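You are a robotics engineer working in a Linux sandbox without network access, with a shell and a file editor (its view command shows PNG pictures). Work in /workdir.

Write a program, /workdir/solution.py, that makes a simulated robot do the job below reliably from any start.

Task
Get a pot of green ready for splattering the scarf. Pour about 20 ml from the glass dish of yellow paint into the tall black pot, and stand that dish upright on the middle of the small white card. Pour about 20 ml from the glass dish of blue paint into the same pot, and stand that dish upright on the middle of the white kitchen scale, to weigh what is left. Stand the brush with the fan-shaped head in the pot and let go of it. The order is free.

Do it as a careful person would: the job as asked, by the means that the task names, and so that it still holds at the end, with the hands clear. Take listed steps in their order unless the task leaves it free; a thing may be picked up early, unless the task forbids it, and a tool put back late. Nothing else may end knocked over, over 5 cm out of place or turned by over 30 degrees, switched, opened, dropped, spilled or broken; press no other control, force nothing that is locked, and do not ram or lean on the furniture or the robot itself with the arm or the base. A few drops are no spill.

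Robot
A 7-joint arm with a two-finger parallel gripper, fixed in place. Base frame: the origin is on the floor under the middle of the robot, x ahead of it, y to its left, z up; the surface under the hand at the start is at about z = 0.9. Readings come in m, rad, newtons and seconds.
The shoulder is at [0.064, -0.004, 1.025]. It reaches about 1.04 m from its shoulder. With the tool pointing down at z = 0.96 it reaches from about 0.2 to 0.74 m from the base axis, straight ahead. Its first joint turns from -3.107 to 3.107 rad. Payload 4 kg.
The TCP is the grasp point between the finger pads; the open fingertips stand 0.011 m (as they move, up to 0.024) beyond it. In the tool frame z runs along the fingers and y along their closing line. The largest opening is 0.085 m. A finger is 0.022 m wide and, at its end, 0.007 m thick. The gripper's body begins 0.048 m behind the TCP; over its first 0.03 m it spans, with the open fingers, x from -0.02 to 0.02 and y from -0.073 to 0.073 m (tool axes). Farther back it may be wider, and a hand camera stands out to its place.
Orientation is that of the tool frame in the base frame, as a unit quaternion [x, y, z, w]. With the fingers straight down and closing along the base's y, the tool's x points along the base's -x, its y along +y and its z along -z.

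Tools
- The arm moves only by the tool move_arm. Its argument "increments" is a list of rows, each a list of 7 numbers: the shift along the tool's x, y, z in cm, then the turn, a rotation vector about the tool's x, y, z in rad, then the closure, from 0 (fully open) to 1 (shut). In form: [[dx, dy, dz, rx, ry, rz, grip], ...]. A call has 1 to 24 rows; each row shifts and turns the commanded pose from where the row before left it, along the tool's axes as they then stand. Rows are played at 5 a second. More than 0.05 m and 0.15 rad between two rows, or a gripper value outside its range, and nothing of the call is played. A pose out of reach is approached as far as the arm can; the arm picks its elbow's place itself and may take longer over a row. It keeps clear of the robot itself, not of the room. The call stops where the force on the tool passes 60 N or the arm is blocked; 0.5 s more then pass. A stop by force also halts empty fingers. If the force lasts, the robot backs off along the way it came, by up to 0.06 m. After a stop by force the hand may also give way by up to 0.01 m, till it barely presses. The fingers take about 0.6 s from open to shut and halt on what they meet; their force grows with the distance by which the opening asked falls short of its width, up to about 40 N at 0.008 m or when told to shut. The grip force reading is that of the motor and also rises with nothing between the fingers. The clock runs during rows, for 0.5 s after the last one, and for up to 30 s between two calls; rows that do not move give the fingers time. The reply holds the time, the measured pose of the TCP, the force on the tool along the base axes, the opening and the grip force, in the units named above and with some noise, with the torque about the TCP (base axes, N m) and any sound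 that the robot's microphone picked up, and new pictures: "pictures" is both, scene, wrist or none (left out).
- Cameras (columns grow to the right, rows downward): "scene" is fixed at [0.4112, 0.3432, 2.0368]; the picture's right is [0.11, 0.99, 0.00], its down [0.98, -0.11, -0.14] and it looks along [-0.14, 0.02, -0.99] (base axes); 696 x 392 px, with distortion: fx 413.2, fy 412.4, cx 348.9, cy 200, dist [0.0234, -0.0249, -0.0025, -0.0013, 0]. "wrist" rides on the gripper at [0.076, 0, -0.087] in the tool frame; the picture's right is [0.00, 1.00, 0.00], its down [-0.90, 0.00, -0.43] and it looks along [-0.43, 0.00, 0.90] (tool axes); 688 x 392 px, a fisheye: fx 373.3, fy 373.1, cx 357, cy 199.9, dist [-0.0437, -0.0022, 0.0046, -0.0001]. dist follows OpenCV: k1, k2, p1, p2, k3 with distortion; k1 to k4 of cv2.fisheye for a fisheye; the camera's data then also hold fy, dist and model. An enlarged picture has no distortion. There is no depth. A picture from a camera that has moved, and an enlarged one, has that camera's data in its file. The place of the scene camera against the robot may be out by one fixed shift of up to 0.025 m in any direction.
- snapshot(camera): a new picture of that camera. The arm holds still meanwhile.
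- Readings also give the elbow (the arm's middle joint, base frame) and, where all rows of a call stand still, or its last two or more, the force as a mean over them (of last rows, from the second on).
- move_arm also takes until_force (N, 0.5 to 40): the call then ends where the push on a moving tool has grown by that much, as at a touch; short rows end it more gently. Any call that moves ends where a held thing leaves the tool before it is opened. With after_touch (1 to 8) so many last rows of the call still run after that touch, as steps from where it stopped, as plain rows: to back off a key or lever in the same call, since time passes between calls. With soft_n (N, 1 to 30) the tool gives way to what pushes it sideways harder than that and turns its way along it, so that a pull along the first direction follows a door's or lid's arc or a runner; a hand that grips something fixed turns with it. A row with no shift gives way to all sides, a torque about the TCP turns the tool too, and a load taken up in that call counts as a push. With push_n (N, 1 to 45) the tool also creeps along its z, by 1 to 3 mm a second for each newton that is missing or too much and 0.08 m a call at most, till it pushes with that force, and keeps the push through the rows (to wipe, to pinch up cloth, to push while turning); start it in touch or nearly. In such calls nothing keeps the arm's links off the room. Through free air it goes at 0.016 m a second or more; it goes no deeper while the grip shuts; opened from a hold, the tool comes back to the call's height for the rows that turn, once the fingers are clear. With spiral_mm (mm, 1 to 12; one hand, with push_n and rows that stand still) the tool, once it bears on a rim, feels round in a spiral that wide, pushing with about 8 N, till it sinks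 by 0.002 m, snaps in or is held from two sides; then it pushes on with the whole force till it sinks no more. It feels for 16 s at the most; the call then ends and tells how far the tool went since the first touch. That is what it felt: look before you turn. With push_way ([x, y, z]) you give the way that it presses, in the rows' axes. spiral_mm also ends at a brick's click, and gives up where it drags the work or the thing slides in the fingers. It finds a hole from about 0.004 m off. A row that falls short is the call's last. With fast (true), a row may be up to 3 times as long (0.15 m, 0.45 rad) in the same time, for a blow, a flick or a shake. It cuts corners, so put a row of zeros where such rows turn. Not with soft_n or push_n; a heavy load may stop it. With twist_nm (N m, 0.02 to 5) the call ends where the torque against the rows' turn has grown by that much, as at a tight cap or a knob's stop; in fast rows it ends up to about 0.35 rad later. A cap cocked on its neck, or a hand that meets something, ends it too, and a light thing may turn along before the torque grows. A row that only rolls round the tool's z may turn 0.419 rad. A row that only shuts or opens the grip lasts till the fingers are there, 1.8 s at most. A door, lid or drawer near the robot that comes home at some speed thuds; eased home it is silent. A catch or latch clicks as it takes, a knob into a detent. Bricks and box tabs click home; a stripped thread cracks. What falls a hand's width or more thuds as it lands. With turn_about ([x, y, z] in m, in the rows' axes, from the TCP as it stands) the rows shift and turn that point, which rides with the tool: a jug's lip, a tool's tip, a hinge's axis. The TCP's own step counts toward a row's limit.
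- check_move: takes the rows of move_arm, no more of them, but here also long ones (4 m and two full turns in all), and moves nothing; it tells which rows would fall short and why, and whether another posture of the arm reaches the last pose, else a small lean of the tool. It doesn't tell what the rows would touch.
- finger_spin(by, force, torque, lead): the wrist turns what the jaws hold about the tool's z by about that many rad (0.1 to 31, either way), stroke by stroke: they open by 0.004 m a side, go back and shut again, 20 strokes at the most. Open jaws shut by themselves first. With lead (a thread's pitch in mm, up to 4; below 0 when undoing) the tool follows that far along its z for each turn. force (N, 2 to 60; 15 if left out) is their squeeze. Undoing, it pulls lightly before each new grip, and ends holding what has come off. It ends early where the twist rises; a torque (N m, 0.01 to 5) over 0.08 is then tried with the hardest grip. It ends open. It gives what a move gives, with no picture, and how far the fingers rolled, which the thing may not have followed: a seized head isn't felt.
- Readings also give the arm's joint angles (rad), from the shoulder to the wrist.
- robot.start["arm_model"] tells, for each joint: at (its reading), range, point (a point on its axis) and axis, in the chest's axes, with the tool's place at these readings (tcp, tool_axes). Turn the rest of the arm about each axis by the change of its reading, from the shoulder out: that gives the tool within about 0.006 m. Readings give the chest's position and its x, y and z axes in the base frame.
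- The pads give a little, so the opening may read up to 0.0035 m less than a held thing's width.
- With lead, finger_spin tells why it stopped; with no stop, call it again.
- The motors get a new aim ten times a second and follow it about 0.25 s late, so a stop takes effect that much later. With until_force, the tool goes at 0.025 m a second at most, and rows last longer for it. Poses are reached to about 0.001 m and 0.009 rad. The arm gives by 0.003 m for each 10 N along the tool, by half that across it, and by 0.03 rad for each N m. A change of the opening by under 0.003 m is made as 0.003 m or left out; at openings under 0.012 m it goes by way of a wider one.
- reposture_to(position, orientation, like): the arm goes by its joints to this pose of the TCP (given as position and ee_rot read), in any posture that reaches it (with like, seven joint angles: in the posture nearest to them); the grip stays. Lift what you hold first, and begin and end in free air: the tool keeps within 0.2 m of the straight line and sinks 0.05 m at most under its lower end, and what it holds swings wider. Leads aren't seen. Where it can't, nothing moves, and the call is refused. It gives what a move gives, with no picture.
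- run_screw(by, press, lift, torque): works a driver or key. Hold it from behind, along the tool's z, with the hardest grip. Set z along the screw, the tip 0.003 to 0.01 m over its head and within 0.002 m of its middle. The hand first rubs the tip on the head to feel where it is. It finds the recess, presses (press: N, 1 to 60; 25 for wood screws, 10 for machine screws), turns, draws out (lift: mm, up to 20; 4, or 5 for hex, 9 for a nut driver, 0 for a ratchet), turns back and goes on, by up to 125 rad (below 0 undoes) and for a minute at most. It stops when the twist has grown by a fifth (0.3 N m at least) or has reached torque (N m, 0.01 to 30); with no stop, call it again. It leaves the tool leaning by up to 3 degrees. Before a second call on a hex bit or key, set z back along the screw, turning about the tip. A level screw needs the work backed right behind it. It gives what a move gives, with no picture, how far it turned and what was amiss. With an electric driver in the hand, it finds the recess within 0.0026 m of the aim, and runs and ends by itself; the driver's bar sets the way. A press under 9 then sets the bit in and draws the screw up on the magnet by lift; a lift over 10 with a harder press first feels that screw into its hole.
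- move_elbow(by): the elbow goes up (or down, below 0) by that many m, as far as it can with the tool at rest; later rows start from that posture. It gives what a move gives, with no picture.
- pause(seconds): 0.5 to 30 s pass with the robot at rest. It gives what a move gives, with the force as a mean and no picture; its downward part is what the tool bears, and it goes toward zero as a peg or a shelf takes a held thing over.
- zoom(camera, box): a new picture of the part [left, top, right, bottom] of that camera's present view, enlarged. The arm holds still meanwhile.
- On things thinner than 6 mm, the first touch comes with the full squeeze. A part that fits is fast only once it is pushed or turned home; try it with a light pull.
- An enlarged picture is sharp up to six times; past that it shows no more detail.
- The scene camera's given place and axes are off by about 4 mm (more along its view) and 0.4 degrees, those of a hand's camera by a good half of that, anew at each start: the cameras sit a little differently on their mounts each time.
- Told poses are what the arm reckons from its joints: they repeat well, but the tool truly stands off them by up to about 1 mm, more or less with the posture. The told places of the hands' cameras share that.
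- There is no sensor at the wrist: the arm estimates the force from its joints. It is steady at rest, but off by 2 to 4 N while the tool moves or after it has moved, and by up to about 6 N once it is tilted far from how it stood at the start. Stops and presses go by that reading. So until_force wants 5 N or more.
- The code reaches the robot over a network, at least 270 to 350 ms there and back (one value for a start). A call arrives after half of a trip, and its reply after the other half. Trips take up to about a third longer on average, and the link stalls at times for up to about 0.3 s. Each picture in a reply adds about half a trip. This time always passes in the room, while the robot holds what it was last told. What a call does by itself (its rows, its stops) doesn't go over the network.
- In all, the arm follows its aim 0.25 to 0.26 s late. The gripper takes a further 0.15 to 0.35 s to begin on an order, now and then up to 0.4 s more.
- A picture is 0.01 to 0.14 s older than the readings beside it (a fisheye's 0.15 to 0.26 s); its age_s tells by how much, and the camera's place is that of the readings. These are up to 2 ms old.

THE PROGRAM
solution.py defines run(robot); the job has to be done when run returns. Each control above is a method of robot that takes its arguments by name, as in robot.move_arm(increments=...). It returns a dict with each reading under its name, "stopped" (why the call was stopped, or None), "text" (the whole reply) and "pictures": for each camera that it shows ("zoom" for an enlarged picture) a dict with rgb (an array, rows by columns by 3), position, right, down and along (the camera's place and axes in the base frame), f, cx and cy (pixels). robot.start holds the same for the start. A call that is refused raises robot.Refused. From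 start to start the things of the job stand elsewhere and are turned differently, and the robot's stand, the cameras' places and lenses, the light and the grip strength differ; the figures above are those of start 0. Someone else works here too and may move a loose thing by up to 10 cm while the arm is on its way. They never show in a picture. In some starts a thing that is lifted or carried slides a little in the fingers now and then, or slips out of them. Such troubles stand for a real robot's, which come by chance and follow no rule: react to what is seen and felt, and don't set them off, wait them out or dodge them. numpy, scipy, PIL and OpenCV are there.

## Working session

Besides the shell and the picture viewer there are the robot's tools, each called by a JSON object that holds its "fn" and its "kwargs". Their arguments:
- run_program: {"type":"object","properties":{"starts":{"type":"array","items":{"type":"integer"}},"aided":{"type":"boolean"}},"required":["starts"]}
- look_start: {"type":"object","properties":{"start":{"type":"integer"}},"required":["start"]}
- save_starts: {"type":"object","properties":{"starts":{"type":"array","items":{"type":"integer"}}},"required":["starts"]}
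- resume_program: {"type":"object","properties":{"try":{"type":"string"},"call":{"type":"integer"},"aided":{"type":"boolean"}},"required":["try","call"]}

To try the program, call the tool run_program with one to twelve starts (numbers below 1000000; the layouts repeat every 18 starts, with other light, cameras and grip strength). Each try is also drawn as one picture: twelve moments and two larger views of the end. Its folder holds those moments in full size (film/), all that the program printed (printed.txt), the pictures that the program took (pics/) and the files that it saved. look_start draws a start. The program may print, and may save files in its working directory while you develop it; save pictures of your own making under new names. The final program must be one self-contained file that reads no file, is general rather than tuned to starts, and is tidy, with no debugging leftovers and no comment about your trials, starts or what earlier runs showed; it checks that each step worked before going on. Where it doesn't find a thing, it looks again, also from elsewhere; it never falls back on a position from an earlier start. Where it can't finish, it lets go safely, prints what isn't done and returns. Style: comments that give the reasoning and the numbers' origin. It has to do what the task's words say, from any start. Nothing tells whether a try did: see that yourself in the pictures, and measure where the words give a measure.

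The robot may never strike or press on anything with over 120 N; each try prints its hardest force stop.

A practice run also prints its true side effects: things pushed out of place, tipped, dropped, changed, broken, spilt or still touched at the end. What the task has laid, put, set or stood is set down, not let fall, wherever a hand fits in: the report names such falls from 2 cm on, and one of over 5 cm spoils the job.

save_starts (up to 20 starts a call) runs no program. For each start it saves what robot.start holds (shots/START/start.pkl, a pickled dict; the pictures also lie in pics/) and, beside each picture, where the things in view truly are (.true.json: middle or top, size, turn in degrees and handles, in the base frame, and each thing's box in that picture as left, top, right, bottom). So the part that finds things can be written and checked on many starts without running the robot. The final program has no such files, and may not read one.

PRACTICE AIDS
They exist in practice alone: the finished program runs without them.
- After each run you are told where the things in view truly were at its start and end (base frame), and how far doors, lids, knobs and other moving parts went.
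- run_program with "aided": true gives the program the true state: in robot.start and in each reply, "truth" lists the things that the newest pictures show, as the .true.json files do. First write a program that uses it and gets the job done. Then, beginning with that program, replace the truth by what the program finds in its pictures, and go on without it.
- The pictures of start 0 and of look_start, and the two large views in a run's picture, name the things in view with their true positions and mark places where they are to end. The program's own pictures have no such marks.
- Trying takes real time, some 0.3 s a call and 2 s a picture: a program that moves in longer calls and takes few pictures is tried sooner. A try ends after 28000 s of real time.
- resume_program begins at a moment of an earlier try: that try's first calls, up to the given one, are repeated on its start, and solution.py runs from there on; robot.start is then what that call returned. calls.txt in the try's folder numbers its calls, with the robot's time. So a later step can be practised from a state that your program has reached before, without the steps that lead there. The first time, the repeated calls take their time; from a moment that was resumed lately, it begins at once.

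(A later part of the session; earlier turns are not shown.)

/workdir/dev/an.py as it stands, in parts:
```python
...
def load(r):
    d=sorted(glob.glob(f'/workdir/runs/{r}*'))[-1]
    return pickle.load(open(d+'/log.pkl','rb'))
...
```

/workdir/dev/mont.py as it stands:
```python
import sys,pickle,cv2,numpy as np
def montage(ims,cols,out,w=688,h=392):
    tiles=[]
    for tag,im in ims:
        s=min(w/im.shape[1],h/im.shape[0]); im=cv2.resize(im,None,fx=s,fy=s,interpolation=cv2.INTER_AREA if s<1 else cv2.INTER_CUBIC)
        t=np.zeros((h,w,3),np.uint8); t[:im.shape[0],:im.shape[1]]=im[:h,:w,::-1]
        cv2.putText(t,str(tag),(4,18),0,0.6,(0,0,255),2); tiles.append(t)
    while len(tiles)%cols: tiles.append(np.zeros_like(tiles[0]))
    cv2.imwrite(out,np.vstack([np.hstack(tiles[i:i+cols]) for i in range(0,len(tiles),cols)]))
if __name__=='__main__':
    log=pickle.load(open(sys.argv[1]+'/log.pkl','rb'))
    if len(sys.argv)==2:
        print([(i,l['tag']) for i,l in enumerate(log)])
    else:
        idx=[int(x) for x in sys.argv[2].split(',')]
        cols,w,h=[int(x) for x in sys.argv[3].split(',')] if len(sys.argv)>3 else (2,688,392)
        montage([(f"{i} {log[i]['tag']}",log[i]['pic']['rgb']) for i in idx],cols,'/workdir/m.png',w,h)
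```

{"fn": "run_program", "kwargs": {"starts": [1,2,3,4], "aided": true}}

```text
start 1: the program ran to its end; ended at 280 s after 129 calls; force stops 0; side effects: none; picture: runs/007_start1/film.png
truly, at the start (base frame, m): yellow paint dish middle [0.555, 0.278, 0.918], turned -167.0 degrees; brush pot middle [0.463, 0.363, 0.962], turned 138.0 degrees; blank gift card middle [0.641, -0.053, 0.9], turned 149.0 degrees; blue paint dish middle [0.314, 0.429, 0.918], turned 154.0 degrees; kitchen scale pan top [0.161, 0.543, 0.918], turned -45.0 degrees; fan brush middle [0.281, 0.328, 0.904], turned 127.0 degrees
truly, at the end (base frame, m): yellow paint dish middle [0.16, 0.544, 0.936], turned -150.0 degrees; brush pot middle [0.463, 0.363, 0.962], turned 138.0 degrees; blank gift card middle [0.641, -0.053, 0.9], turned 149.0 degrees; blue paint dish middle [0.641, -0.05, 0.919], turned 98.0 degrees; kitchen scale pan top [0.161, 0.543, 0.918], turned -45.0 degrees; fan brush middle [0.461, 0.382, 0.996], turned -77.0 degrees; kitchen scale tare button middle [0.126, 0.431, 0.919], slid to -0.0 (shut 0.0, open 0.002); kitchen scale middle [0.148, 0.53, 0.909], turned -45.0 degrees
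truly, parts that move: kitchen scale tare button slides from 0 (shut) to 2 (open) mm: -0 at the start, -0 to -0 on the way, -0 at the end
  gauge t=23 pick_dish yellow rim [ 1.2 -0.  -4.5] lean 20.0 depth 13.6
  gauge t=28 pour yellow rim [ 0.5 -0.  -4.2] lean 20.5 depth 13.6
  gauge t=37 pour yellow rim [ 0.6  0.  -4.5] lean 20.3 depth 13.9
  gauge t=60 pour yellow rim [ 0.2 -0.  -4.6] lean 19.4 depth 19.3
  gauge t=83 pour yellow rim [ 1.9 -0.  -3.9] lean 19.4 depth 21.8
  gauge t=88 stand_dish yellow rim [ 2.  -0.  -3.7] lean 19.4 depth 22.0
  gauge t=101 stand_dish yellow rim [ 2.1 -0.  -4.2] lean 19.1 depth 21.8
Poured 23.3 ml of yellow; the dish stands 3 mm from the middle of the scale.
  gauge t=119 pick_dish blue rim [ 1.   0.  -5.1] lean 19.9 depth 12.3
  gauge t=124 pour blue rim [ 0.7 -0.  -4.8] lean 19.0 depth 12.4
  gauge t=133 pour blue rim [ 0.6  0.  -5.4] lean 19.6 depth 12.2
  gauge t=154 pour blue rim [ 0.8  0.  -5.2] lean 20.3 depth 19.2
  gauge t=163 stand_dish blue rim [-0.8 -0.  -4.9] lean 19.4 depth 19.5
Trouble: there is nothing to set it down on.
  gauge t=179 stand_dish blue rim [-0.8 -0.  -4.2] lean 20.8 depth 19.4
  gauge t=193 stand_dish blue rim [-2.1 -0.  -5.7] lean 20.5 depth 19.5
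Poured 20.5 ml of blue; the dish stands 3 mm from the middle of the card.
DBG wall 1.0 0.37686664
DBG mouth 30 43 524
The brush stands in the pot.

start 2: the program ran to its end; ended at 259 s after 136 calls; force stops 0; side effects: blue dish tipped; spilled 42 ml or g; blue dish was dropped, not set down; something was spilt; picture: runs/007_start2/film.png
truly, at the start (base frame, m): yellow paint dish middle [0.472, 0.321, 0.918], turned -87.0 degrees; brush pot middle [0.365, 0.386, 0.962], turned 132.0 degrees; blank gift card middle [0.487, 0.067, 0.9], turned -63.0 degrees; blue paint dish middle [0.3, 0.503, 0.918], turned 158.0 degrees; kitchen scale pan top [0.126, 0.578, 0.918], turned -45.0 degrees; fan brush middle [0.299, 0.274, 0.904], turned -65.0 degrees
truly, at the end (base frame, m): yellow paint dish middle [0.124, 0.578, 0.936], turned -84.0 degrees; brush pot middle [0.365, 0.386, 0.962], turned 132.0 degrees; blank gift card middle [0.487, 0.067, 0.9], turned -63.0 degrees; blue paint dish middle [0.293, 0.53, 0.933], turned 176.0 degrees; kitchen scale pan top [0.126, 0.578, 0.918], turned -45.0 degrees; fan brush middle [0.359, 0.403, 0.994], turned -73.0 degrees; kitchen scale tare button middle [0.091, 0.466, 0.919], slid to -0.0 (shut 0.0, open 0.002); kitchen scale middle [0.113, 0.566, 0.909], turned -45.0 degrees
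truly, parts that move: kitchen scale tare button slides from 0 (shut) to 2 (open) mm: -0 at the start, -0 to -0 on the way, -0 at the end
  gauge t=23 pick_dish yellow rim [-1.9  0.  -2. ] lean 19.9 depth 13.6
  gauge t=28 pour yellow rim [-1.1 -0.  -4.8] lean 20.8 depth 13.3
  gauge t=37 pour yellow rim [-0.5 -0.  -5. ] lean 19.9 depth 13.9
  gauge t=60 pour yellow rim [-0.3 -0.  -4.9] lean 20.7 depth 20.4
  gauge t=66 stand_dish yellow rim [ 0.2 -0.  -4.2] lean 21.9 depth 20.4
  gauge t=79 stand_dish yellow rim [ 0.6 -0.  -4.9] lean 21.9 depth 21.1
Poured 21.3 ml of yellow; the dish stands 1 mm from the middle of the scale.
  gauge t=97 pick_dish blue rim [-0.8  0.  -1.5] lean 20.1 depth 12.1
Trouble: the dish is not in the fingers.
Trouble: the blue dish does not show between the fingers.
Trouble: the blue dish does not show between the fingers.
Trouble: blue has been moved.
Trouble: blue has been moved.
Trouble: blue has been moved.
Not done: pouring the blue and standing its dish on the scale.
DBG wall 1.0 0.6434668
DBG mouth 26 37 514
The brush stands in the pot.

start 3: the program ran to its end; ended at 274 s after 127 calls; force stops 0; side effects: none; picture: runs/007_start3/film.png
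truly, at the start (base frame, m): yellow paint dish middle [0.468, 0.296, 0.918], turned 55.0 degrees; brush pot middle [0.382, 0.413, 0.962], turned -163.0 degrees; blank gift card middle [0.588, 0.062, 0.9], turned -173.0 degrees; blue paint dish middle [0.237, 0.533, 0.918], turned 152.0 degrees; kitchen scale pan top [0.09, 0.614, 0.918], turned -45.0 degrees; fan brush middle [0.371, 0.23, 0.904], turned 138.0 degrees; kitchen scale tare button middle [0.056, 0.501, 0.919], slid to -0.0 (shut 0.0, open 0.002)
truly, at the end (base frame, m): yellow paint dish middle [0.089, 0.613, 0.936], turned 103.0 degrees; brush pot middle [0.382, 0.413, 0.962], turned -163.0 degrees; blank gift card middle [0.588, 0.062, 0.9], turned -173.0 degrees; blue paint dish middle [0.589, 0.065, 0.919], turned 82.0 degrees; kitchen scale pan top [0.09, 0.614, 0.918], turned -45.0 degrees; fan brush middle [0.372, 0.429, 0.994], turned -66.0 degrees; kitchen scale tare button middle [0.056, 0.501, 0.919], slid to -0.0 (shut 0.0, open 0.002); kitchen scale middle [0.078, 0.601, 0.909], turned -45.0 degrees
truly, parts that move: kitchen scale tare button slides from 0 (shut) to 2 (open) mm: -0 at the start, -0 to -0 on the way, -0 at the end
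  gauge t=21 pick_dish yellow rim [ 2.2 -0.  -7. ] lean 20.1 depth 13.3
  gauge t=27 pour yellow rim [ 1.2 -0.  -3.4] lean 21.9 depth 12.9
  gauge t=35 pour yellow rim [ 1.3 -0.  -4.2] lean 21.3 depth 14.2
  gauge t=58 pour yellow rim [ 1.5  0.  -4.2] lean 21.2 depth 19.2
  gauge t=81 pour yellow rim [ 1.4 -0.  -4.6] lean 20.2 depth 19.7
  gauge t=85 stand_dish yellow rim [ 2.  -0.  -4.4] lean 20.8 depth 19.9
Trouble: there is nothing to set it down on.
  gauge t=102 stand_dish yellow rim [ 1.1 -0.  -5.7] lean 19.8 depth 20.3
  gauge t=116 stand_dish yellow rim [ 1.3 -0.  -5.3] lean 19.9 depth 20.4
Poured 20.2 ml of yellow; the dish stands 2 mm from the middle of the scale.
  gauge t=134 pick_dish blue rim [ 3.6  0.  -6.1] lean 20.1 depth 12.1
  gauge t=140 pour blue rim [ 3.2 -0.  -4.6] lean 19.4 depth 12.2
  gauge t=149 pour blue rim [ 2.5 -0.  -4. ] lean 19.7 depth 12.1
  gauge t=171 pour blue rim [ 3.7 -0.  -3.8] lean 21.5 depth 18.2
  gauge t=179 stand_dish blue rim [ 3.4 -0.  -7. ] lean 20.8 depth 18.1
  gauge t=193 stand_dish blue rim [ 3.6 -0.  -7.7] lean 20.6 depth 18.8
Poured 19.1 ml of blue; the dish stands 3 mm from the middle of the card.
DBG wall 1.0 0.36278623
DBG mouth 27 36 515
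The brush stands in the pot.

start 4: the program ran to its end; ended at 272 s after 136 calls; force stops 0; side effects: fan brush is still touched; picture: runs/007_start4/film.png
truly, at the start (base frame, m): yellow paint dish middle [0.576, -0.085, 0.918], turned 83.0 degrees; brush pot middle [0.57, 0.035, 0.962], turned -22.0 degrees; blank gift card middle [0.503, -0.264, 0.9], turned 139.0 degrees; blue paint dish middle [0.583, 0.182, 0.918], turned 175.0 degrees; kitchen scale pan top [0.498, 0.37, 0.918], turned -90.0 degrees; fan brush middle [0.405, 0.047, 0.904], turned 100.0 degrees
truly, at the end (base frame, m): yellow paint dish middle [0.499, 0.369, 0.936], turned 86.0 degrees; brush pot middle [0.57, 0.035, 0.962], turned -22.0 degrees; blank gift card middle [0.503, -0.264, 0.9], turned 139.0 degrees; blue paint dish middle [0.502, -0.266, 0.919], turned 125.0 degrees; kitchen scale pan top [0.498, 0.37, 0.918], turned -90.0 degrees; fan brush middle [0.543, -0.029, 1.143], turned -64.0 degrees; kitchen scale tare button middle [0.394, 0.315, 0.919], slid to -0.0 (shut 0.0, open 0.002)
truly, parts that move: kitchen scale tare button slides from 0 (shut) to 2 (open) mm: -0 at the start, -0 to -0 on the way, -0 at the end
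  gauge t=24 pick_dish yellow rim [ 2.9  0.  -7.2] lean 20.1 depth 13.5
  gauge t=28 pour yellow rim [ 2.   0.  -3.5] lean 21.1 depth 13.5
  gauge t=37 pour yellow rim [ 1.9 -0.  -4.7] lean 21.1 depth 13.9
  gauge t=59 pour yellow rim [ 2.3  0.  -3.7] lean 20.9 depth 19.0
  gauge t=82 pour yellow rim [ 2.4  0.  -4. ] lean 20.9 depth 20.9
  gauge t=87 stand_dish yellow rim [ 1.2  0.  -4.2] lean 19.7 depth 20.7
  gauge t=100 stand_dish yellow rim [ 0.5  0.  -4.8] lean 19.9 depth 20.4
Poured 19.6 ml of yellow; the dish stands 3 mm from the middle of the scale.
  gauge t=118 pick_dish blue rim [ 3.6 -0.  -7.8] lean 19.9 depth 12.1
  gauge t=123 pour blue rim [ 1.5  0.  -4.1] lean 19.2 depth 12.2
  gauge t=132 pour blue rim [ 2.4 -0.  -3.7] lean 19.9 depth 11.8
  gauge t=153 pour blue rim [ 2.7 -0.  -4. ] lean 20.8 depth 18.9
  gauge t=161 stand_dish blue rim [ 2.7  0.  -3.8] lean 21.1 depth 18.6
  gauge t=175 stand_dish blue rim [ 3.   0.  -4.3] lean 20.9 depth 18.8
Poured 19.1 ml of blue; the dish stands 3 mm from the middle of the card.
Trouble: the brush does not come down on the pot's floor.
Trouble: move_arm was refused: row 1 steps farther than a row can; nothing moved.
Trouble: move_arm was refused: row 1 steps farther than a row can; nothing moved.
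Trouble: move_arm was refused: row 1 steps farther than a row can; nothing moved.
Trouble: the arm does not get to its pose.
Trouble: move_arm was refused: row 1 steps farther than a row can; nothing moved.
Not done: standing the brush in the pot.
Trouble: the arm does not get to its pose.
Trouble: the arm does not get to its pose.
Trouble: move_arm was refused: row 1 steps farther than a row can; nothing moved.
Trouble: the arm does not get to its pose.
Trouble: the arm does not get to its pose.
```

```bash
cd /workdir/dev; python3 an.py 007_start2 calls 38 70; echo; python3 an.py 007_start4 calls 86 136
```

```text
 38 snapshot  >use_dish>middle_of>locate>picture
 39 snapshot  >use_dish>picture
 40 move_arm  t 86.9 [0.2526 0.4025 1.1697] y  65 l 20.0 op0.0852 g 0.1 Fz 0.1 >use_dish>pick_dish>locate>move
 41 snapshot  >use_dish>pick_dish>locate>picture
 42 check_mov >use_dish>pick_dish>dish_pose>roomiest>can_follow
 43 move_arm  t 91.3 [0.298  0.504  1.0892] y  15 l 19.9 op0.0852 g 0.1 Fz 0.2 >use_dish>pick_dish>move
 44 snapshot  >use_dish>pick_dish>confirm>picture
 45 move_arm  t 94.1 [0.2985 0.5039 0.9628] y  15 l 19.9 op0.0848 g 0.1 Fz 0.5 >use_dish>pick_dish>move
 46 move_arm  t 97.2 [0.2988 0.5038 0.9309] y  15 l 20.1 op0.0848 g 0.0 Fz 0.9 >use_dish>pick_dish>feel
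 47 zoom      >use_dish>pick_dish>_g>gauge>picture
 48 move_arm  t100.1 [0.2988 0.5037 0.9314] y  15 l 20.1 op0.0680 g38.0 Fz 0.3 >use_dish>pick_dish>fingers B[0.3, 0.504, 0.918]/0
 49 move_arm  t102.6 [0.2989 0.5038 1.0836] y  15 l 20.3 op0.0548 g 2.3 Fz-0.2 >use_dish>pick_dish>move STOP stopped in row 9: the held thing left th B[0.293, 0.53, 0.933]/87
 50 move_arm  t104.0 [0.2992 0.5044 1.0907] y  15 l 20.3 op0.0000 g30.3 Fz-0.8 move
 51 move_arm  t106.3 [0.2992 0.5043 1.0904] y  15 l 20.3 op0.0852 g 0.1 Fz-0.7 fingers
 52 snapshot  >use_dish>pick_dish>locate>hints>picture
 53 move_arm  t111.3 [0.311  0.5301 1.1696] y  99 l 20.0 op0.0852 g 0.0 Fz-2.0 >use_dish>pick_dish>locate>move
 54 snapshot  >use_dish>pick_dish>locate>picture
 55 check_mov >use_dish>pick_dish>dish_pose>roomiest>can_follow
 56 move_arm  t115.3 [0.2872 0.6242 1.0906] y  60 l 20.0 op0.0852 g 0.1 Fz 0.0 >use_dish>pick_dish>move
 57 snapshot  >use_dish>pick_dish>confirm>picture
 58 move_arm  t118.1 [0.2896 0.629  0.9631] y  60 l 20.0 op0.0852 g 0.0 Fz-1.5 >use_dish>pick_dish>move
 59 move_arm  t121.2 [0.2898 0.6284 0.9298] y  60 l 20.0 op0.0852 g 0.0 Fz-1.9 >use_dish>pick_dish>feel
 60 zoom      >use_dish>pick_dish>_g>gauge>picture
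 61 zoom      >use_dish>pick_dish>_g>gauge>picture
 62 move_arm  t125.3 [0.2892 0.6281 1.09  ] y  60 l 20.0 op0.0852 g 0.0 Fz-1.8 move
 63 move_arm  t126.7 [0.2895 0.6281 1.0901] y  60 l 20.0 op0.0852 g 0.1 Fz-1.8 fingers
 64 move_arm  t128.7 [0.2523 0.5248 1.1703] y  70 l 19.8 op0.0852 g 0.1 Fz-2.4 >use_dish>pick_dish>locate>move
 65 snapshot  >use_dish>pick_dish>locate>picture
 66 check_mov >use_dish>pick_dish>dish_pose>roomiest>can_follow
 67 move_arm  t131.9 [0.2834 0.6234 1.0898] y  61 l 20.0 op0.0852 g 0.1 Fz-0.8 >use_dish>pick_dish>move
 68 snapshot  >use_dish>pick_dish>confirm>picture
 69 move_arm  t134.7 [0.2875 0.6282 0.9625] y  61 l 20.1 op0.0852 g 0.0 Fz-1.1 >use_dish>pick_dish>move
 70 move_arm  t137.7 [0.2885 0.6291 0.9309] y  60 l 20.1 op0.0852 g 0.0 Fz-0.5 >use_dish>pick_dish>feel

 86 move_arm  t184.1 [0.2821 0.0357 1.1707] y   9 l 19.7 op0.0850 g 0.0 Fz-0.4 pick_brush>locate>move
 87 snapshot  pick_brush>locate>picture
 88 check_mov pick_brush>roomiest>can_follow
 89 move_arm  t190.7 [0.4059 0.0429 1.1004] y 100 l 12.1 op0.0850 g 0.0 Fz 0.4 pick_brush>move
 90 snapshot  pick_brush>confirm>picture
 91 move_arm  t193.5 [ 0.4157 -0.0203  1.0905] y 100 l 11.7 op0.0339 g 0.1 Fz-1.5 pick_brush>move
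 92 move_arm  t195.9 [ 0.4166 -0.0195  0.94  ] y 100 l 12.2 op0.0339 g 0.1 Fz 1.4 pick_brush>move
 93 move_arm  t199.6 [ 0.4159 -0.0194  0.9248] y 100 l 11.8 op0.0339 g 0.1 Fz 0.0 pick_brush>feel STOP stopped in row 14: the force on the tool
 94 move_arm  t201.2 [ 0.4161 -0.0193  0.9248] y 100 l 11.7 op0.0339 g 0.0 Fz 0.7 pick_brush>feel STOP stopped in row 4: the force on the tool 
 95 move_arm  t202.6 [ 0.4156 -0.0193  0.9269] y 100 l 11.7 op0.0339 g 0.2 Fz-0.8 pick_brush>move
 96 move_arm  t204.6 [ 0.4156 -0.0194  0.9269] y 100 l 12.0 op0.0055 g30.0 Fz 0.3 pick_brush>fingers F[0.404, 0.047, 0.904]/1
 97 move_arm  t207.3 [ 0.4157 -0.0207  1.0902] y 100 l 12.0 op0.0055 g30.7 Fz-1.4 pick_brush>move F[0.405, 0.046, 1.067]/1
 98 move_arm  t212.3 [0.4807 0.032  1.1702] y   4 l 19.7 op0.0051 g30.3 Fz-0.5 locate>move F[0.555, 0.038, 1.156]/6
 99 snapshot  locate>picture
100 check_mov <genexpr>>can_follow
101 move_arm  t216.5 [0.4918 0.1686 1.1264] y -56 l 15.6 op0.0051 g30.9 Fz 0.6 move F[0.533, 0.108, 1.107]/2
102 move_arm  t219.9 [0.5938 0.1718 1.0833] y-117 l 11.9 op0.0051 g30.7 Fz 0.2 move F[0.561, 0.107, 1.059]/2
103 move_arm  t224.1 [0.5274 0.0384 1.219 ] y-116 l-66.4 op0.0051 g30.4 Fz-0.5 move F[0.532, 0.047, 1.143]/80
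104 move_arm  t225.5 [0.5783 0.05   1.2093] y-116 l-66.2 op0.0051 g29.9 Fz-1.6 move F[0.583, 0.058, 1.134]/80
105 move_arm  t228.3 [0.5702 0.0335 1.1176] y-116 l-66.3 op0.0051 g29.8 Fz-1.6 move F[0.574, 0.041, 1.038]/80
106 move_arm  t232.5 [0.567  0.0281 1.0805] y-116 l-66.4 op0.0051 g30.4 Fz 0.5 feel STOP stopped in row 17: the force on the tool F[0.571, 0.036, 1.001]/80
107 move_arm  t234.3 [0.5673 0.0276 1.0805] y-116 l-66.3 op0.0051 g29.8 Fz-1.1 feel STOP stopped in row 5: the force on the tool  F[0.571, 0.035, 1.001]/80
108 move_arm  t237.1 [0.5678 0.0276 1.2194] y-116 l-66.3 op0.0051 g30.0 Fz-1.4 move F[0.571, 0.035, 1.14]/80
109 move_arm  t240.9 [0.5331 0.0267 1.2011] y -70 l-33.3 op0.0051 g29.7 Fz-1.0 locate>move F[0.546, -0.007, 1.13]/47
110 move_arm  t242.8 [0.5329 0.0262 1.2022] y -70 l-32.8 op0.0051 g30.2 Fz-0.5 move F[0.546, -0.008, 1.132]/46
111 snapshot  locate>hints>picture
112 move_arm  t244.8 [0.5314 0.0251 1.2012] y -70 l-31.8 op0.0051 g29.9 Fz 0.5 locate>move F[0.546, -0.01, 1.131]/45
113 move_arm  t246.5 [0.5306 0.0263 1.2002] y -69 l-32.0 op0.0051 g30.4 Fz-0.8 move F[0.545, -0.009, 1.13]/45
114 snapshot  locate>hints>picture
115 move_arm  t248.4 [0.5293 0.0247 1.1996] y -68 l-30.9 op0.0051 g29.8 Fz-1.1 locate>move F[0.546, -0.011, 1.13]/44
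116 move_arm  t250.2 [0.5293 0.0244 1.1997] y -68 l-30.9 op0.0051 g29.9 Fz-0.6 move
117 move_arm  t251.6 [0.5291 0.0231 1.2013] y -69 l-30.9 op0.0051 g30.4 Fz-2.5 move F[0.545, -0.013, 1.132]/44
118 move_arm  t253.2 [0.5287 0.0222 1.2021] y -69 l-31.0 op0.0051 g30.2 Fz-1.3 move F[0.544, -0.014, 1.133]/44
119 snapshot  locate>hints>picture F[0.544, -0.014, 1.132]/44
120 move_arm  t255.2 [0.5278 0.0201 1.2031] y -67 l-29.5 op0.0051 g30.4 Fz-1.3 locate>move F[0.546, -0.016, 1.135]/43
121 move_arm  t257.1 [0.5273 0.0185 1.2046] y -68 l-29.6 op0.0051 g30.4 Fz-2.1 move F[0.545, -0.018, 1.136]/43
122 move_arm  t258.6 [0.5277 0.0177 1.2057] y -68 l-29.6 op0.0051 g29.6 Fz-1.6 move F[0.545, -0.019, 1.137]/43
123 move_arm  t260.2 [0.5284 0.0162 1.2076] y -69 l-29.6 op0.0051 g29.9 Fz-1.6 move F[0.545, -0.021, 1.139]/43
124 move_arm  t261.7 [0.5283 0.0162 1.2076] y -69 l-29.6 op0.0051 g30.1 Fz-1.5 move
125 move_arm  t263.5 [0.5234 0.0127 1.206 ] y -65 l-28.3 op0.0051 g29.7 Fz-2.2 move F[0.546, -0.024, 1.139]/42
126 move_arm  t265.3 [0.523  0.0102 1.2083] y -66 l-27.9 op0.0051 g30.3 Fz-0.7 move F[0.545, -0.027, 1.141]/41
127 move_arm  t266.7 [0.523  0.0102 1.2083] y -66 l-27.9 op0.0051 g29.7 Fz-1.4 move F[0.544, -0.027, 1.141]/41
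128 move_arm  t268.1 [0.5224 0.0092 1.2098] y -67 l-28.0 op0.0051 g30.6 Fz-1.7 move F[0.544, -0.028, 1.143]/41
129 move_arm  t269.5 [0.5227 0.0084 1.2104] y -67 l-28.1 op0.0051 g29.9 Fz-1.4 move F[0.543, -0.029, 1.143]/42
130 snapshot  
131 zoom      
```

View /workdir/runs/007_start2/film.png

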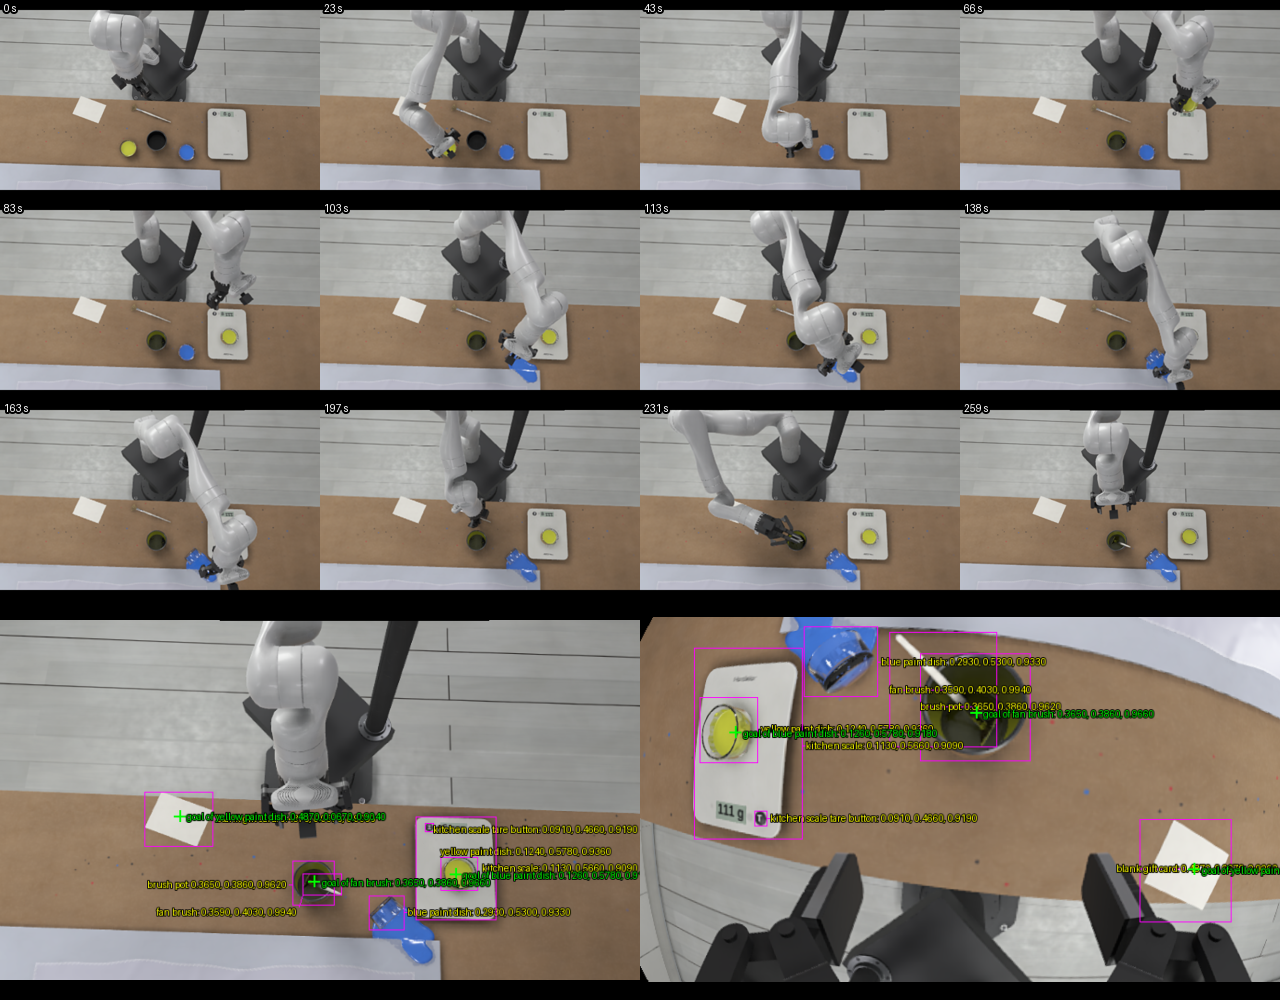

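```bash
cd /workdir; grep -n -i -B2 -A3 "left the tool" runs/003_start2/printed.txt | cut -c1-220 | head -30; grep -n -i "left" runs/003_start2/calls.txt runs/003_start4/calls.txt runs/007_start2/calls.txt | cut -c1-300; sed -n 46,52p runs/007_start2/calls.txt | cut -c1-400; cd dev; python3 - <<'E'
import an
log=an.load('007_start2')
print(log[49]['rep']['text']); print(log[49]['kw'])
for r in ('007_start1','007_start3'):
    import subprocess
E
python3 an.py 007_start1 calls | grep -B3 -A3 -n "set_down" | sed -n 1,60p | cut -c1-200
```

```text
26-stopped stopped in row 10: the force on the tool changed by as much as was asked; the commanded pose now lies on the row's line, as far along as the tool got
27-card 277.1 [0.4867, 0.0672, 0.9207] [0.982, 0.078, 0.173, -0.014] F [-0.7, 0.4, 0.4] op 0.0656 37.5 q [-0.054, 0.26, -0.25, 2.098, 0.162, 0.447, -0.15]
28:stopped stopped in row 11: the held thing left the tool; the commanded pose is now the measured one
29-stopped stopped in row 7: the force on the tool changed by as much as was asked; the commanded pose now lies on the row's line, as far along as the tool got
30-set 311.0 [0.126, 0.5773, 0.9442] [-0.173, 0.969, -0.032, -0.171] F [0.0, 0.3, 0.2] op 0.0 30.3 q [0.981, 1.103, -1.143, 0.827, 0.604, 1.676, 1.756]
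31-{'name': 'blue paint dish', 'centre': [0.287, 0.507, 0.918], 'size': [0.069, 0.069, 0.036], 'yaw': 164.0, 'tilt': 0, 'foot_top_z': [0.9, 0.936]}
46 97.2 s move_arm
47 97.5 s zoom
48 100.1 s move_arm
49 102.6 s move_arm
50 104.0 s move_arm
51 106.3 s move_arm
52 106.6 s snapshot
clock: 102.6
position: [0.2989, 0.5038, 1.0836]
ee_rot: [0.975, 0.132, 0.175, -0.022]
ft_force: [0.5, 0.5, -0.2]
moment: [0.1, -0.31, -0.19]
opening: 0.0548
gripper_force: 2.3
joint angles: [1.204, 0.456, -0.147, 1.215, 0.386, 1.318, -1.131]
elbow: [0.1309, 0.1699, 1.4032]
joints allow a turn about the tool's z of: [2.094, -4.538]
chest position: [-0.0001, -0.0, 1.0248]
chest axes: [[1.0, 0.0, 0.0], [0.0, 1.0, 0.0], [0.0, 0.0, 1.0]]
stopped in row 9: the held thing left the tool; the commanded pose is now the measured one
{'increments': [[0.16438659726155727, -0.001078378493335244, -0.449095816088189, -6.40642284196329e-05, -6.16699342468664e-05, 1.1131223825848373e-05, 1.0], [0.473252555861538, -0.003027490589119295, -1.2931492509181297, -0.00018446176123174086, -0.00017758171778505593, 3.207318595673913e-05, 1.0], [0.7247129849506555, -0.004296159561382647, -1.9813491514551238, -0.0002826007661609236, -0.00027210040167216634, 4.920261236474439e-05, 1.0], [0.888330447624903, -0.00462684751116098, -2.4307277525895987, -0.0003466428677714677, -0.00033382918743125536, 6.0461102143187906e-05, 1.0], [0.944477640728943, -0.004084186478367804, -2.5870434545149776, -0.0003688674522932026, -0.0003553124536785582, 6.446859899166052e-05, 1.0], [0.8866545945691959, -0.0029982780741826, -2.4313421066145824, -0.00034660113066943636, -0.00033393979508852985, 6.070020749916837e-05, 1.0], [0.7221453762888708, -0.0018010464178625312, -1.9822902510213842, -0.00028253682123566645, -0.0002722698624272811, 4.9568942996361645e-05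, 1.0], [0.47099456739199147, -0.0008333248701888817, -1.2939766441325489, -0.00018440552903312106, -0.00017773073906498504, 3.2395331680855304e-05, 1.0], [0.16349481333311183, -0.00021183473191496436, -0.4494224843395368, -6.404202059638853e-05, -6.172878734472893e-05, 1.1258449101451614e-05, 1.0]], 'pictures': 'none'}
37- 36 zoom      >use_dish>stand_dish>_g>gauge>picture Y[0.138, 0.418, 1.157]/1
38- 37 check_mov >use_dish>stand_dish>dish_pose>roomiest>can_follow
39- 38 move_arm  t 91.6 [0.1621 0.5466 1.0896] y  80 l 19.3 op0.0671 g30.0 Fz 1.1 >use_dish>stand_dish>move Y[0.161, 0.546, 1.076]/0
40: 39 move_arm  t 93.8 [0.162  0.5447 0.9611] y  80 l 19.3 op0.0671 g29.8 Fz 0.8 >use_dish>stand_dish>set_down>move Y[0.161, 0.544, 0.948]/0
41: 40 move_arm  t 97.0 [0.1613 0.5467 0.9498] y  80 l 19.8 op0.0671 g30.2 Fz 2.2 >use_dish>stand_dish>set_down>feel STOP stopped in row 12: the force on the tool Y[0.16, 0.546, 0.936]/0
42: 41 move_arm  t 98.9 [0.1613 0.5454 0.9496] y  80 l 19.6 op0.0671 g30.1 Fz 3.4 >use_dish>stand_dish>set_down>feel STOP stopped in row 5: the force on the tool  Y[0.16, 0.544, 0.936]/0
43: 42 move_arm  t101.0 [0.1613 0.5456 0.9496] y  80 l 19.1 op0.0851 g 0.1 Fz 2.3 >use_dish>stand_dish>set_down>fingers
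44- 43 zoom      >use_dish>stand_dish>_g>gauge>picture
45- 44 move_arm  t103.6 [0.1617 0.5452 1.0904] y  80 l 19.5 op0.0851 g 0.2 Fz 1.3 >use_dish>stand_dish>move
46- 45 move_arm  t105.7 [0.1313 0.4232 1.1692] y  81 l 20.1 op0.0851 g 0.0 Fz 2.1 >use_dish>middle_of>locate>move
--
75- 74 zoom      >use_dish>stand_dish>_g>gauge>picture
76- 75 check_mov >use_dish>stand_dish>dish_pose>roomiest>can_follow
77- 76 move_arm  t166.6 [ 0.6463 -0.0514  1.0895] y  -5 l 19.5 op0.0677 g31.3 Fz-0.7 >use_dish>stand_dish>move B[0.643, -0.05, 1.076]/1
78: 77 move_arm  t169.1 [ 0.6459 -0.052   0.9447] y  -5 l 19.2 op0.0677 g31.7 Fz 0.8 >use_dish>stand_dish>set_down>move B[0.643, -0.051, 0.931]/1
79: 78 move_arm  t172.7 [ 0.6474 -0.0523  0.9318] y  -5 l 19.7 op0.0677 g31.8 Fz 8.5 >use_dish>stand_dish>set_down>feel B[0.644, -0.051, 0.919]/0
80- 79 move_arm  t175.8 [ 0.6472 -0.0516  1.0838] y  -5 l 19.0 op0.0677 g31.6 Fz-1.6 move B[0.644, -0.051, 1.07]/1
81- 80 move_arm  t177.2 [ 0.6477 -0.0529  1.0897] y  -5 l 19.5 op0.0677 g31.7 Fz-1.7 move B[0.644, -0.052, 1.076]/0
82- 81 move_arm  t179.3 [ 0.5299 -0.0413  1.1704] y  -5 l 20.0 op0.0677 g31.7 Fz-2.1 >use_dish>stand_dish>middle_of>locate>move B[0.527, -0.04, 1.157]/1
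--
84- 83 zoom      >use_dish>stand_dish>_g>gauge>picture
85- 84 check_mov >use_dish>stand_dish>dish_pose>roomiest>can_follow
86- 85 move_arm  t183.4 [ 0.6465 -0.0511  1.0892] y  -5 l 20.7 op0.0668 g29.4 Fz-0.7 >use_dish>stand_dish>move B[0.643, -0.05, 1.075]/2
87: 86 move_arm  t185.8 [ 0.646  -0.0513  0.9454] y  -5 l 21.0 op0.0668 g29.0 Fz-1.0 >use_dish>stand_dish>set_down>move B[0.642, -0.05, 0.932]/3
88: 87 move_arm  t189.5 [ 0.6469 -0.0512  0.9323] y  -5 l 21.0 op0.0668 g28.9 Fz 0.6 >use_dish>stand_dish>set_down>feel STOP stopped in row 14: the force on the tool B[0.643, -0.05, 0.919]/0
89: 88 move_arm  t191.4 [ 0.6461 -0.0521  0.9322] y  -5 l 20.7 op0.0668 g29.1 Fz 1.2 >use_dish>stand_dish>set_down>feel STOP stopped in row 5: the force on the tool  B[0.641, -0.051, 0.919]/0
90: 89 move_arm  t193.4 [ 0.6462 -0.0514  0.9325] y  -5 l 20.5 op0.0848 g 0.1 Fz 0.1 >use_dish>stand_dish>set_down>fingers B[0.641, -0.05, 0.919]/0
91- 90 zoom      >use_dish>stand_dish>_g>gauge>picture
92- 91 move_arm  t196.1 [ 0.6456 -0.0518  1.0906] y  -5 l 20.8 op0.0848 g 0.0 Fz-0.9 >use_dish>stand_dish>move
93- 92 move_arm  t198.1 [ 0.5286 -0.041   1.1688] y  -5 l 20.3 op0.0848 g 0.1 Fz-0.2 >use_dish>middle_of>locate>move
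```

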